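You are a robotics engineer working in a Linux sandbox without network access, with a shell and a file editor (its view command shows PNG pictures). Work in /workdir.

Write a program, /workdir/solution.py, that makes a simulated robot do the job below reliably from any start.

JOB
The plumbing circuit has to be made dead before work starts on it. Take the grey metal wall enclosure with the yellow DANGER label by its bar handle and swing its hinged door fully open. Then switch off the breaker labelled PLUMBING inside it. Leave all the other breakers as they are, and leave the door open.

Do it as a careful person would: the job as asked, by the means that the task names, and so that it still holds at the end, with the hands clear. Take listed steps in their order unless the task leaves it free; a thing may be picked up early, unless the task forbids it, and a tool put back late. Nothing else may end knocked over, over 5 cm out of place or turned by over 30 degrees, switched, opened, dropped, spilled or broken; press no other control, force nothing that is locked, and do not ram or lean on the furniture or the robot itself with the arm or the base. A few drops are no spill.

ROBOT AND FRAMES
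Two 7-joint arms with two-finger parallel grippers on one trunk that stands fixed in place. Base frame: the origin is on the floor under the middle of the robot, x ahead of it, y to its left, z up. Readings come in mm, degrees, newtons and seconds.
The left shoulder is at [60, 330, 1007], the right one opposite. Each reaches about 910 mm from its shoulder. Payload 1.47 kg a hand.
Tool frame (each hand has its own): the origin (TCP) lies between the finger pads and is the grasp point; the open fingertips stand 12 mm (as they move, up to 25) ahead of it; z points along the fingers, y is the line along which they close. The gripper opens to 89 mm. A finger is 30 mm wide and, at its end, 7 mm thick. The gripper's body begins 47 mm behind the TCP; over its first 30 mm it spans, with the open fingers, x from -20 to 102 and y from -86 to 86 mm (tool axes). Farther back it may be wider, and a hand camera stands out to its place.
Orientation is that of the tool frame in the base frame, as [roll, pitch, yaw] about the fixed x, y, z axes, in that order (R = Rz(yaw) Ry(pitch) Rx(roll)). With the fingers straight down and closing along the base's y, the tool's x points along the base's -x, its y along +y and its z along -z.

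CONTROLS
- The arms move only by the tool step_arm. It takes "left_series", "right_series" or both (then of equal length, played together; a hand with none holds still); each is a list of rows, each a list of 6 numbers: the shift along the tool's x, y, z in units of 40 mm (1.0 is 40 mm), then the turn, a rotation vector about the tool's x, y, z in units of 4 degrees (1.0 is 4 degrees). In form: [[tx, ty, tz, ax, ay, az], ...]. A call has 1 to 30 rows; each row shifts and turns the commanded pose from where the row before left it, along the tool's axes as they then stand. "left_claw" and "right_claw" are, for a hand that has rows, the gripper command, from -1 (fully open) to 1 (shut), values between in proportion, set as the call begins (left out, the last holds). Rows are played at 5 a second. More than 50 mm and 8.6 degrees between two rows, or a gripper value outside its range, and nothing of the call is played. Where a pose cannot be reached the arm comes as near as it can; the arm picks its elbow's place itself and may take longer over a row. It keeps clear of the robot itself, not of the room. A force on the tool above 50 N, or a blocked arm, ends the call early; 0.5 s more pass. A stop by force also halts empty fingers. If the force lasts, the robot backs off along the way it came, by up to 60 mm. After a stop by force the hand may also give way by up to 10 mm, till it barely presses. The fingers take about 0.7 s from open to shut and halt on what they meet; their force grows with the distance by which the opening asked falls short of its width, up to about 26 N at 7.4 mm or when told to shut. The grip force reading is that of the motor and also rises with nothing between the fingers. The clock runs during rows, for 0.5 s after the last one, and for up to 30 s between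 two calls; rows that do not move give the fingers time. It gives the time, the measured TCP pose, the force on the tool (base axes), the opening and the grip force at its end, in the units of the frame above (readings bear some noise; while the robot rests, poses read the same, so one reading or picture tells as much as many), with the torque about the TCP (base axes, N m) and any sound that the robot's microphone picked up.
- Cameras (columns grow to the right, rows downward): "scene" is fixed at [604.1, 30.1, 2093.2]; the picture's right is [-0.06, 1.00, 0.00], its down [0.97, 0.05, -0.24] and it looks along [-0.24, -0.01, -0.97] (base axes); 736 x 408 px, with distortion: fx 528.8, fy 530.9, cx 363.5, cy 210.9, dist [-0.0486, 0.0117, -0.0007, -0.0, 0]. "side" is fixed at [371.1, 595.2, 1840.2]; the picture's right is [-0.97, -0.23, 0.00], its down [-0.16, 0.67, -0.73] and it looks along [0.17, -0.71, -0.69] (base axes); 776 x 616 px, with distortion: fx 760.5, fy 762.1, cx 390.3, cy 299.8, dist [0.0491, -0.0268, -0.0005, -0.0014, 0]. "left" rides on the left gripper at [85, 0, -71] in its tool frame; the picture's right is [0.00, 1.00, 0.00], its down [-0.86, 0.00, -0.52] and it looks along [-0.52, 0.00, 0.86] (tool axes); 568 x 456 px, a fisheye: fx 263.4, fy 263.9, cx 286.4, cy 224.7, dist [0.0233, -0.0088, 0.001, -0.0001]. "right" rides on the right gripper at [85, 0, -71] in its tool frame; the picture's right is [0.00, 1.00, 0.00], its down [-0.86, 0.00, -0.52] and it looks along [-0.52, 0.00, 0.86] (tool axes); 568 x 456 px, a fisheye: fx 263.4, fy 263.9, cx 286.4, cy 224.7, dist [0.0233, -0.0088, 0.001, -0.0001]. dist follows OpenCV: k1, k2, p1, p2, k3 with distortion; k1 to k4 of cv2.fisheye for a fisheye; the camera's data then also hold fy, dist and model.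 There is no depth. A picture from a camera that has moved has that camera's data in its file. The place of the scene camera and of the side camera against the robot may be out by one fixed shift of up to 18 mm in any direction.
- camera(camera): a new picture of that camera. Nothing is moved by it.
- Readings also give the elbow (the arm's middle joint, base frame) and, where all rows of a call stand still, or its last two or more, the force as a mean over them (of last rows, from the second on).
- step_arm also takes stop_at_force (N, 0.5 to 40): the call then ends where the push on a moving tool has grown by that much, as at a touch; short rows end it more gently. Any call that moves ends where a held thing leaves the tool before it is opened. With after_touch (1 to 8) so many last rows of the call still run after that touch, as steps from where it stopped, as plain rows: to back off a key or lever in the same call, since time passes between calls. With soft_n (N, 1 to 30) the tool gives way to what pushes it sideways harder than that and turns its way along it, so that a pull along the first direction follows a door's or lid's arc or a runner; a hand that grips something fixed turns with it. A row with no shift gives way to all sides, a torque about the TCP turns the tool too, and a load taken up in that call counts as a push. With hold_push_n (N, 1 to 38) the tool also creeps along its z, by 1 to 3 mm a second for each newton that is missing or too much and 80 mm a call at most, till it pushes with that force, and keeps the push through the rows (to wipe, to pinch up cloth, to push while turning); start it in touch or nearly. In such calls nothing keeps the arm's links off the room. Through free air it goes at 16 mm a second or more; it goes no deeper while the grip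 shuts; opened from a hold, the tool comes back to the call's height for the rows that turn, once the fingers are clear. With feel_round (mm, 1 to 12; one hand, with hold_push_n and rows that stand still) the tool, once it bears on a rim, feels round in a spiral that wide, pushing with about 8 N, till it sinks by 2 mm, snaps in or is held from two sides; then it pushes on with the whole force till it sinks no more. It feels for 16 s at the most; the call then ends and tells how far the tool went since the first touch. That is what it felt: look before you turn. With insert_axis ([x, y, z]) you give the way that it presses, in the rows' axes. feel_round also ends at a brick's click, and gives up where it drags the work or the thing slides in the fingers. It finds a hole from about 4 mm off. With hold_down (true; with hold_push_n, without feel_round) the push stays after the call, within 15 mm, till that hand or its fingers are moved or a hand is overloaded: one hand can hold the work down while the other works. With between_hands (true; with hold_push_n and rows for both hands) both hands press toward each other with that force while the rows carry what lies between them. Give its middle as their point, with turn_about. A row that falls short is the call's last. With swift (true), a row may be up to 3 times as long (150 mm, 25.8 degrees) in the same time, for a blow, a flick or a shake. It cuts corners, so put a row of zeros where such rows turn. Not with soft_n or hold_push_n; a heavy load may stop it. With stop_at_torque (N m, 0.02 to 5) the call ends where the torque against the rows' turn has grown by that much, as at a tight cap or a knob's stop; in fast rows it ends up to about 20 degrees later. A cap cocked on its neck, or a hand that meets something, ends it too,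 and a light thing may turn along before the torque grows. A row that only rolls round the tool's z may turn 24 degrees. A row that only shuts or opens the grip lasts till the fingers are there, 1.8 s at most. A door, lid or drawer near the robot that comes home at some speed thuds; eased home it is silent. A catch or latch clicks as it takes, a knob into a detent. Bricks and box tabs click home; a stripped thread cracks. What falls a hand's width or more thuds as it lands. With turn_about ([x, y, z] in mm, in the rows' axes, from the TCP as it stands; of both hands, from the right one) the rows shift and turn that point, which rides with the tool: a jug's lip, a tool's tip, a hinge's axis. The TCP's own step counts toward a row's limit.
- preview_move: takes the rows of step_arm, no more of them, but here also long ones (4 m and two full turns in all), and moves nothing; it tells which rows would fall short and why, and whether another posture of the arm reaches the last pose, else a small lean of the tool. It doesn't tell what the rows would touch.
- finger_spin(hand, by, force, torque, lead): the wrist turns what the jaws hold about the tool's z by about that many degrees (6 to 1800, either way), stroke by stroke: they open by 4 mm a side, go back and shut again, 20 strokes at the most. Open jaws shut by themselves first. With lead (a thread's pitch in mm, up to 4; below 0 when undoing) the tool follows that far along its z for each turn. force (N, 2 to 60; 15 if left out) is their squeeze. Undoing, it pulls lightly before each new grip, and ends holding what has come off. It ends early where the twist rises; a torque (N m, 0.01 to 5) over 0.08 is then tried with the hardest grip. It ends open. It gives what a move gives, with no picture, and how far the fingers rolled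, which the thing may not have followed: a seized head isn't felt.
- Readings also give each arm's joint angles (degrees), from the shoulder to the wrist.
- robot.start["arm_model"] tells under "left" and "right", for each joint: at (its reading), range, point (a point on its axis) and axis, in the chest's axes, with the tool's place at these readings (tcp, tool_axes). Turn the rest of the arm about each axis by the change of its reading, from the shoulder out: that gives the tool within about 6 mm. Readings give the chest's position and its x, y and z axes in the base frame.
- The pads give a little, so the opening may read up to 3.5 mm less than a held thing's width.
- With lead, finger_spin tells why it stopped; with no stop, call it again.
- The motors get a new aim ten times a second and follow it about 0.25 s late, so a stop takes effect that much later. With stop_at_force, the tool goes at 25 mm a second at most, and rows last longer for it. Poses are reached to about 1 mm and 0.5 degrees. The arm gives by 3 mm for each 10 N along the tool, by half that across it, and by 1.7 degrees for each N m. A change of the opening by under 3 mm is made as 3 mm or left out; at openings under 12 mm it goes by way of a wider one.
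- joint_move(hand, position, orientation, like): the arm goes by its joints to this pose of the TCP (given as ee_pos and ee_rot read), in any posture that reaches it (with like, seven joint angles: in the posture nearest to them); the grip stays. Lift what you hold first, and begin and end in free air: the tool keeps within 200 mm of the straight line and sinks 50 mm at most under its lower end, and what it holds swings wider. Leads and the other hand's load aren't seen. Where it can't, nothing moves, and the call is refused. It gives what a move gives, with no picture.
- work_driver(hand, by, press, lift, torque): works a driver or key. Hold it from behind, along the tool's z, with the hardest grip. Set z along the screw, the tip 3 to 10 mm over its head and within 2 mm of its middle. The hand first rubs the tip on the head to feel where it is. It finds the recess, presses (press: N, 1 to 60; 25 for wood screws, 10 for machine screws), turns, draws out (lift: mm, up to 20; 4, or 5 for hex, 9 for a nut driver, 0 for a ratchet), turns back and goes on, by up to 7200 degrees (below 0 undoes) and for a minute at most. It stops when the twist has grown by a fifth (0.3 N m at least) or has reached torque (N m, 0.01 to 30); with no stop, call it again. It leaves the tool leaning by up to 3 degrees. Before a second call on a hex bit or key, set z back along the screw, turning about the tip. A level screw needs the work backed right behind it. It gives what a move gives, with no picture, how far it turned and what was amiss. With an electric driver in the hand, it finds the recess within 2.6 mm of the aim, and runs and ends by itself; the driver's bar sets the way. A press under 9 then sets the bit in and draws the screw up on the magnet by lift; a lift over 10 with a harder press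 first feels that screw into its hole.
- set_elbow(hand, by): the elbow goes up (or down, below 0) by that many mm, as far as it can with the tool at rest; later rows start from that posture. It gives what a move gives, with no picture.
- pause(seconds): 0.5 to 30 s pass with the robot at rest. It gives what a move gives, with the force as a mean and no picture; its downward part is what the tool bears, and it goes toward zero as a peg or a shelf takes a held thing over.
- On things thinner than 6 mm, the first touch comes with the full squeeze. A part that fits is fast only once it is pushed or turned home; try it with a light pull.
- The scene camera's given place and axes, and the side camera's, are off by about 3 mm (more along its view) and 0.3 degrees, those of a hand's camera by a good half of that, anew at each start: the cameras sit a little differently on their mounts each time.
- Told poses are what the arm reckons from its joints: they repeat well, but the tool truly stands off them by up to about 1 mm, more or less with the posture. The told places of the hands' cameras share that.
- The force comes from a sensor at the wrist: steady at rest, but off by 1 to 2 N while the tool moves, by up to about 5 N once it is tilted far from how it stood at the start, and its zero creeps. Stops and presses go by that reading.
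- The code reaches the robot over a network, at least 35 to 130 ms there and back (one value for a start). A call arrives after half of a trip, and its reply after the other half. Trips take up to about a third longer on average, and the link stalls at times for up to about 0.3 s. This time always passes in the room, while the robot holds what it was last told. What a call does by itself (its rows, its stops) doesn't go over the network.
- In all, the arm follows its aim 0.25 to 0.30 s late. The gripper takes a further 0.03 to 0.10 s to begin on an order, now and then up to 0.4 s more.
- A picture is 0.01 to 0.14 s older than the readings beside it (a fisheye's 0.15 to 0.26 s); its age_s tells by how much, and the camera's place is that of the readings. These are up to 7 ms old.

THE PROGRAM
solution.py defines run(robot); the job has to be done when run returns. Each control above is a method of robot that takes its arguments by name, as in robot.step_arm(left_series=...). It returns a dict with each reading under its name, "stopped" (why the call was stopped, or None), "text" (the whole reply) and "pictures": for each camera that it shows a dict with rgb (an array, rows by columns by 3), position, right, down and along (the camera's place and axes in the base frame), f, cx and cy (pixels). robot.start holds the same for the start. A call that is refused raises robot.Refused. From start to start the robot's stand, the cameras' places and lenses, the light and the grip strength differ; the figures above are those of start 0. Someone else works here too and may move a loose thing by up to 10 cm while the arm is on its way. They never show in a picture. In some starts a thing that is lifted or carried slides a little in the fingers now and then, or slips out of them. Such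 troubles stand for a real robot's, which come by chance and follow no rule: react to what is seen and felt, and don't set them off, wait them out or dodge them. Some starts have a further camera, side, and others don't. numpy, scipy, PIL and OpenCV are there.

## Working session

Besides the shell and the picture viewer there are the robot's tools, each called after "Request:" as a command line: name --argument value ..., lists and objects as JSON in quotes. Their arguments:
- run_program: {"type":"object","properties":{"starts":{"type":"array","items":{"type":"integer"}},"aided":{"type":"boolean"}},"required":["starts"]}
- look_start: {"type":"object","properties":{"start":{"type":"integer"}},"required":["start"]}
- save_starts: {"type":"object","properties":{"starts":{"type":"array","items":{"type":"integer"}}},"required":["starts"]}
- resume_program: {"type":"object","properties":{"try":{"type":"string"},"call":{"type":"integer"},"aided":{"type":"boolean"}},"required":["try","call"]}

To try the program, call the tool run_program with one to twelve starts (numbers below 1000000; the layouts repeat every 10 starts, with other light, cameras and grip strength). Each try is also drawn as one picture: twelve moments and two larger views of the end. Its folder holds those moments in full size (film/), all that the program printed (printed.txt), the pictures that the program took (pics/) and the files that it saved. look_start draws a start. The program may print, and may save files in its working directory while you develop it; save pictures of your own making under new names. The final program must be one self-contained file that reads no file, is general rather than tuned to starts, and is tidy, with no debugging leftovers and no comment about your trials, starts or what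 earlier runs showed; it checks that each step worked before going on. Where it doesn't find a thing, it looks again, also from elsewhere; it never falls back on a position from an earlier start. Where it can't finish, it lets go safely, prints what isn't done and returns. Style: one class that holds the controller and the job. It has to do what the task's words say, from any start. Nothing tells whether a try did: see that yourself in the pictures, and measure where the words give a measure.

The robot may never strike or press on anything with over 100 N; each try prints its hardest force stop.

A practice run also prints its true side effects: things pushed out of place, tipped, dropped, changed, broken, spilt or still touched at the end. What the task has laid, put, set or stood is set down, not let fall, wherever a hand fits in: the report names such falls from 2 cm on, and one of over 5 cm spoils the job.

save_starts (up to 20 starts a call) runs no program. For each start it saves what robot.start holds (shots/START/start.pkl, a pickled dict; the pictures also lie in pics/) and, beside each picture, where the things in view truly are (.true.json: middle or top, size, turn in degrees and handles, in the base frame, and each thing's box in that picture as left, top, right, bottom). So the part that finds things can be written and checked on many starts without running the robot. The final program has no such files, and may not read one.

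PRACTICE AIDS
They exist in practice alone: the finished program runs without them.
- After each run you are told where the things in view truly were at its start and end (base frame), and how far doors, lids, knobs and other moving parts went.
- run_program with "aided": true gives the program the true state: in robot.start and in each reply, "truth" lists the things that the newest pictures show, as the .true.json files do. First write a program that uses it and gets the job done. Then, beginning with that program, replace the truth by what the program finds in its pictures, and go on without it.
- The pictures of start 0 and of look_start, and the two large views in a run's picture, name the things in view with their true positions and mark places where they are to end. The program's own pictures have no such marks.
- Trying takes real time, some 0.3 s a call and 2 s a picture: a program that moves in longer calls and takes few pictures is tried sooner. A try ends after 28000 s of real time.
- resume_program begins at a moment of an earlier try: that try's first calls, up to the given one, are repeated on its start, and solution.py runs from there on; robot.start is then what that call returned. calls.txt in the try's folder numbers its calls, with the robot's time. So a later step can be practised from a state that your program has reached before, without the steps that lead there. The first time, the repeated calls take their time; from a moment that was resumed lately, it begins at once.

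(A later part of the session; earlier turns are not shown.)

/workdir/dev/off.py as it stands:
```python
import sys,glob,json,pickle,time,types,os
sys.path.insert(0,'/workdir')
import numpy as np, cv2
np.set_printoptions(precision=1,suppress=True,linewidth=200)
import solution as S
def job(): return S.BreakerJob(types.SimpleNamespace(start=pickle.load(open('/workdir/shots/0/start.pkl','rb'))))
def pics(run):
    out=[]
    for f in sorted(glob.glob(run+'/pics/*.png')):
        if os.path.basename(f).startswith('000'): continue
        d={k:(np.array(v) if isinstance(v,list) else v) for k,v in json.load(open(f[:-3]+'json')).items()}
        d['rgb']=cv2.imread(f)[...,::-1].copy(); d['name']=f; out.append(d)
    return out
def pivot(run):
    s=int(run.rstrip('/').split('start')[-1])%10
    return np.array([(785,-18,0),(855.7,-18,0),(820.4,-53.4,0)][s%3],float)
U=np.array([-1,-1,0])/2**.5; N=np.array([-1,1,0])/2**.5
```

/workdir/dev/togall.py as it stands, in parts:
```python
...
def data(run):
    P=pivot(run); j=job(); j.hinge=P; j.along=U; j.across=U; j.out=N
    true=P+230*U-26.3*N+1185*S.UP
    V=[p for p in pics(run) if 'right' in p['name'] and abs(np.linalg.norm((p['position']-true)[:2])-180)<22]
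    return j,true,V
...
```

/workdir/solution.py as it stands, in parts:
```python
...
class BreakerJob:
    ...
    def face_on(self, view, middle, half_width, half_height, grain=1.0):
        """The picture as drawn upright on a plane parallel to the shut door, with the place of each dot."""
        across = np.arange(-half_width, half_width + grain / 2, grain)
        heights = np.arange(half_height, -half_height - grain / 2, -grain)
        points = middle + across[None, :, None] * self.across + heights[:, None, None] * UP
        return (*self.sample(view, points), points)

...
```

```bash
cd /workdir && cat > dev/ends.py <<'E'
import sys; sys.path.insert(0,'dev')
from togall import *
rows=[]
for run in sys.argv[1:]:
    j,true,V=data(run); V=[v for v in V if abs(v['position'][2]-1185)<15]
    ims=[]
    for v in (V[0],V[-1]):
        c,s,_=j.face_on(v,true+25*U,115,40,grain=0.75)
        g=np.clip(255*((np.maximum(np.exp(c)-10,0)/255)**.55),0,255).astype(np.uint8); ims.append(g)
    im=np.hstack(ims).copy(); cv2.putText(im,run[9:]+' n=%d'%len(V),(2,12),0,.45,(255,255,0),1); rows.append(im)
cv2.imwrite('dev/ends.png',np.vstack([np.hstack(rows[i:i+2]) for i in range(0,len(rows),2)])[...,::-1])
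E
python3 dev/ends.py runs/020*; md5sum solution.py runs/020_start640130/solution.py
```

```text
f17eb78bb631aa8d759e01950d67481e  solution.py
f17eb78bb631aa8d759e01950d67481e  runs/020_start640130/solution.py
```

View /workdir/dev/ends.png

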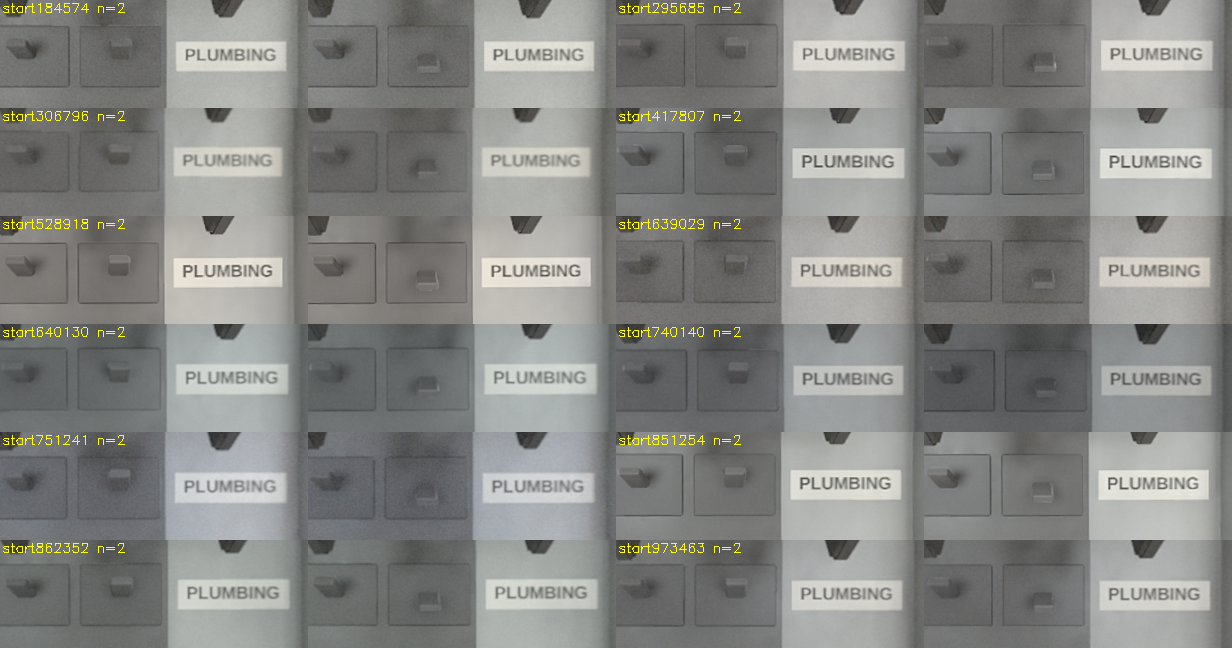

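View /workdir/runs/020_start862352/film.png

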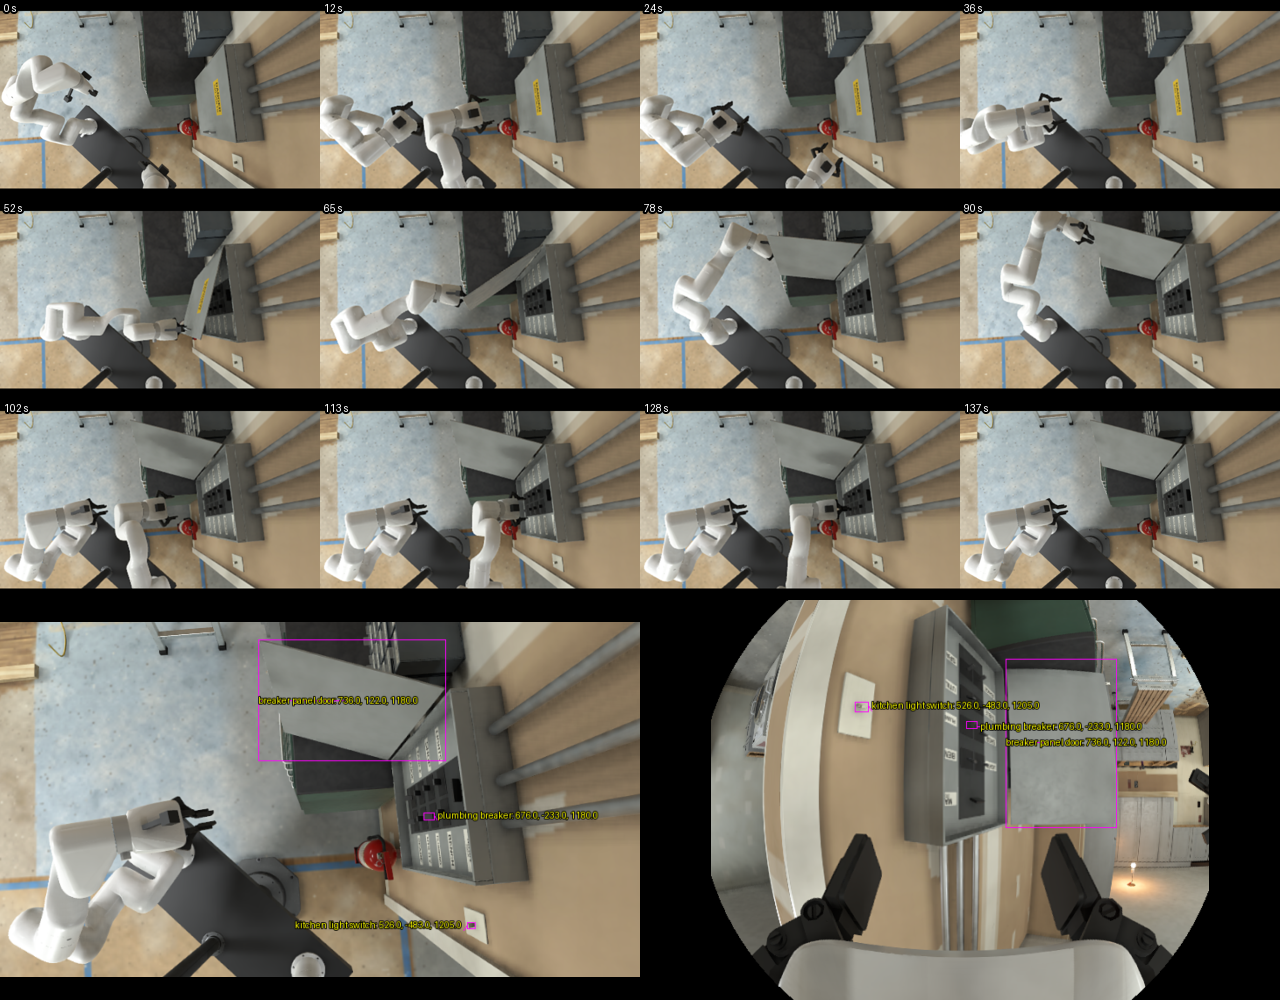

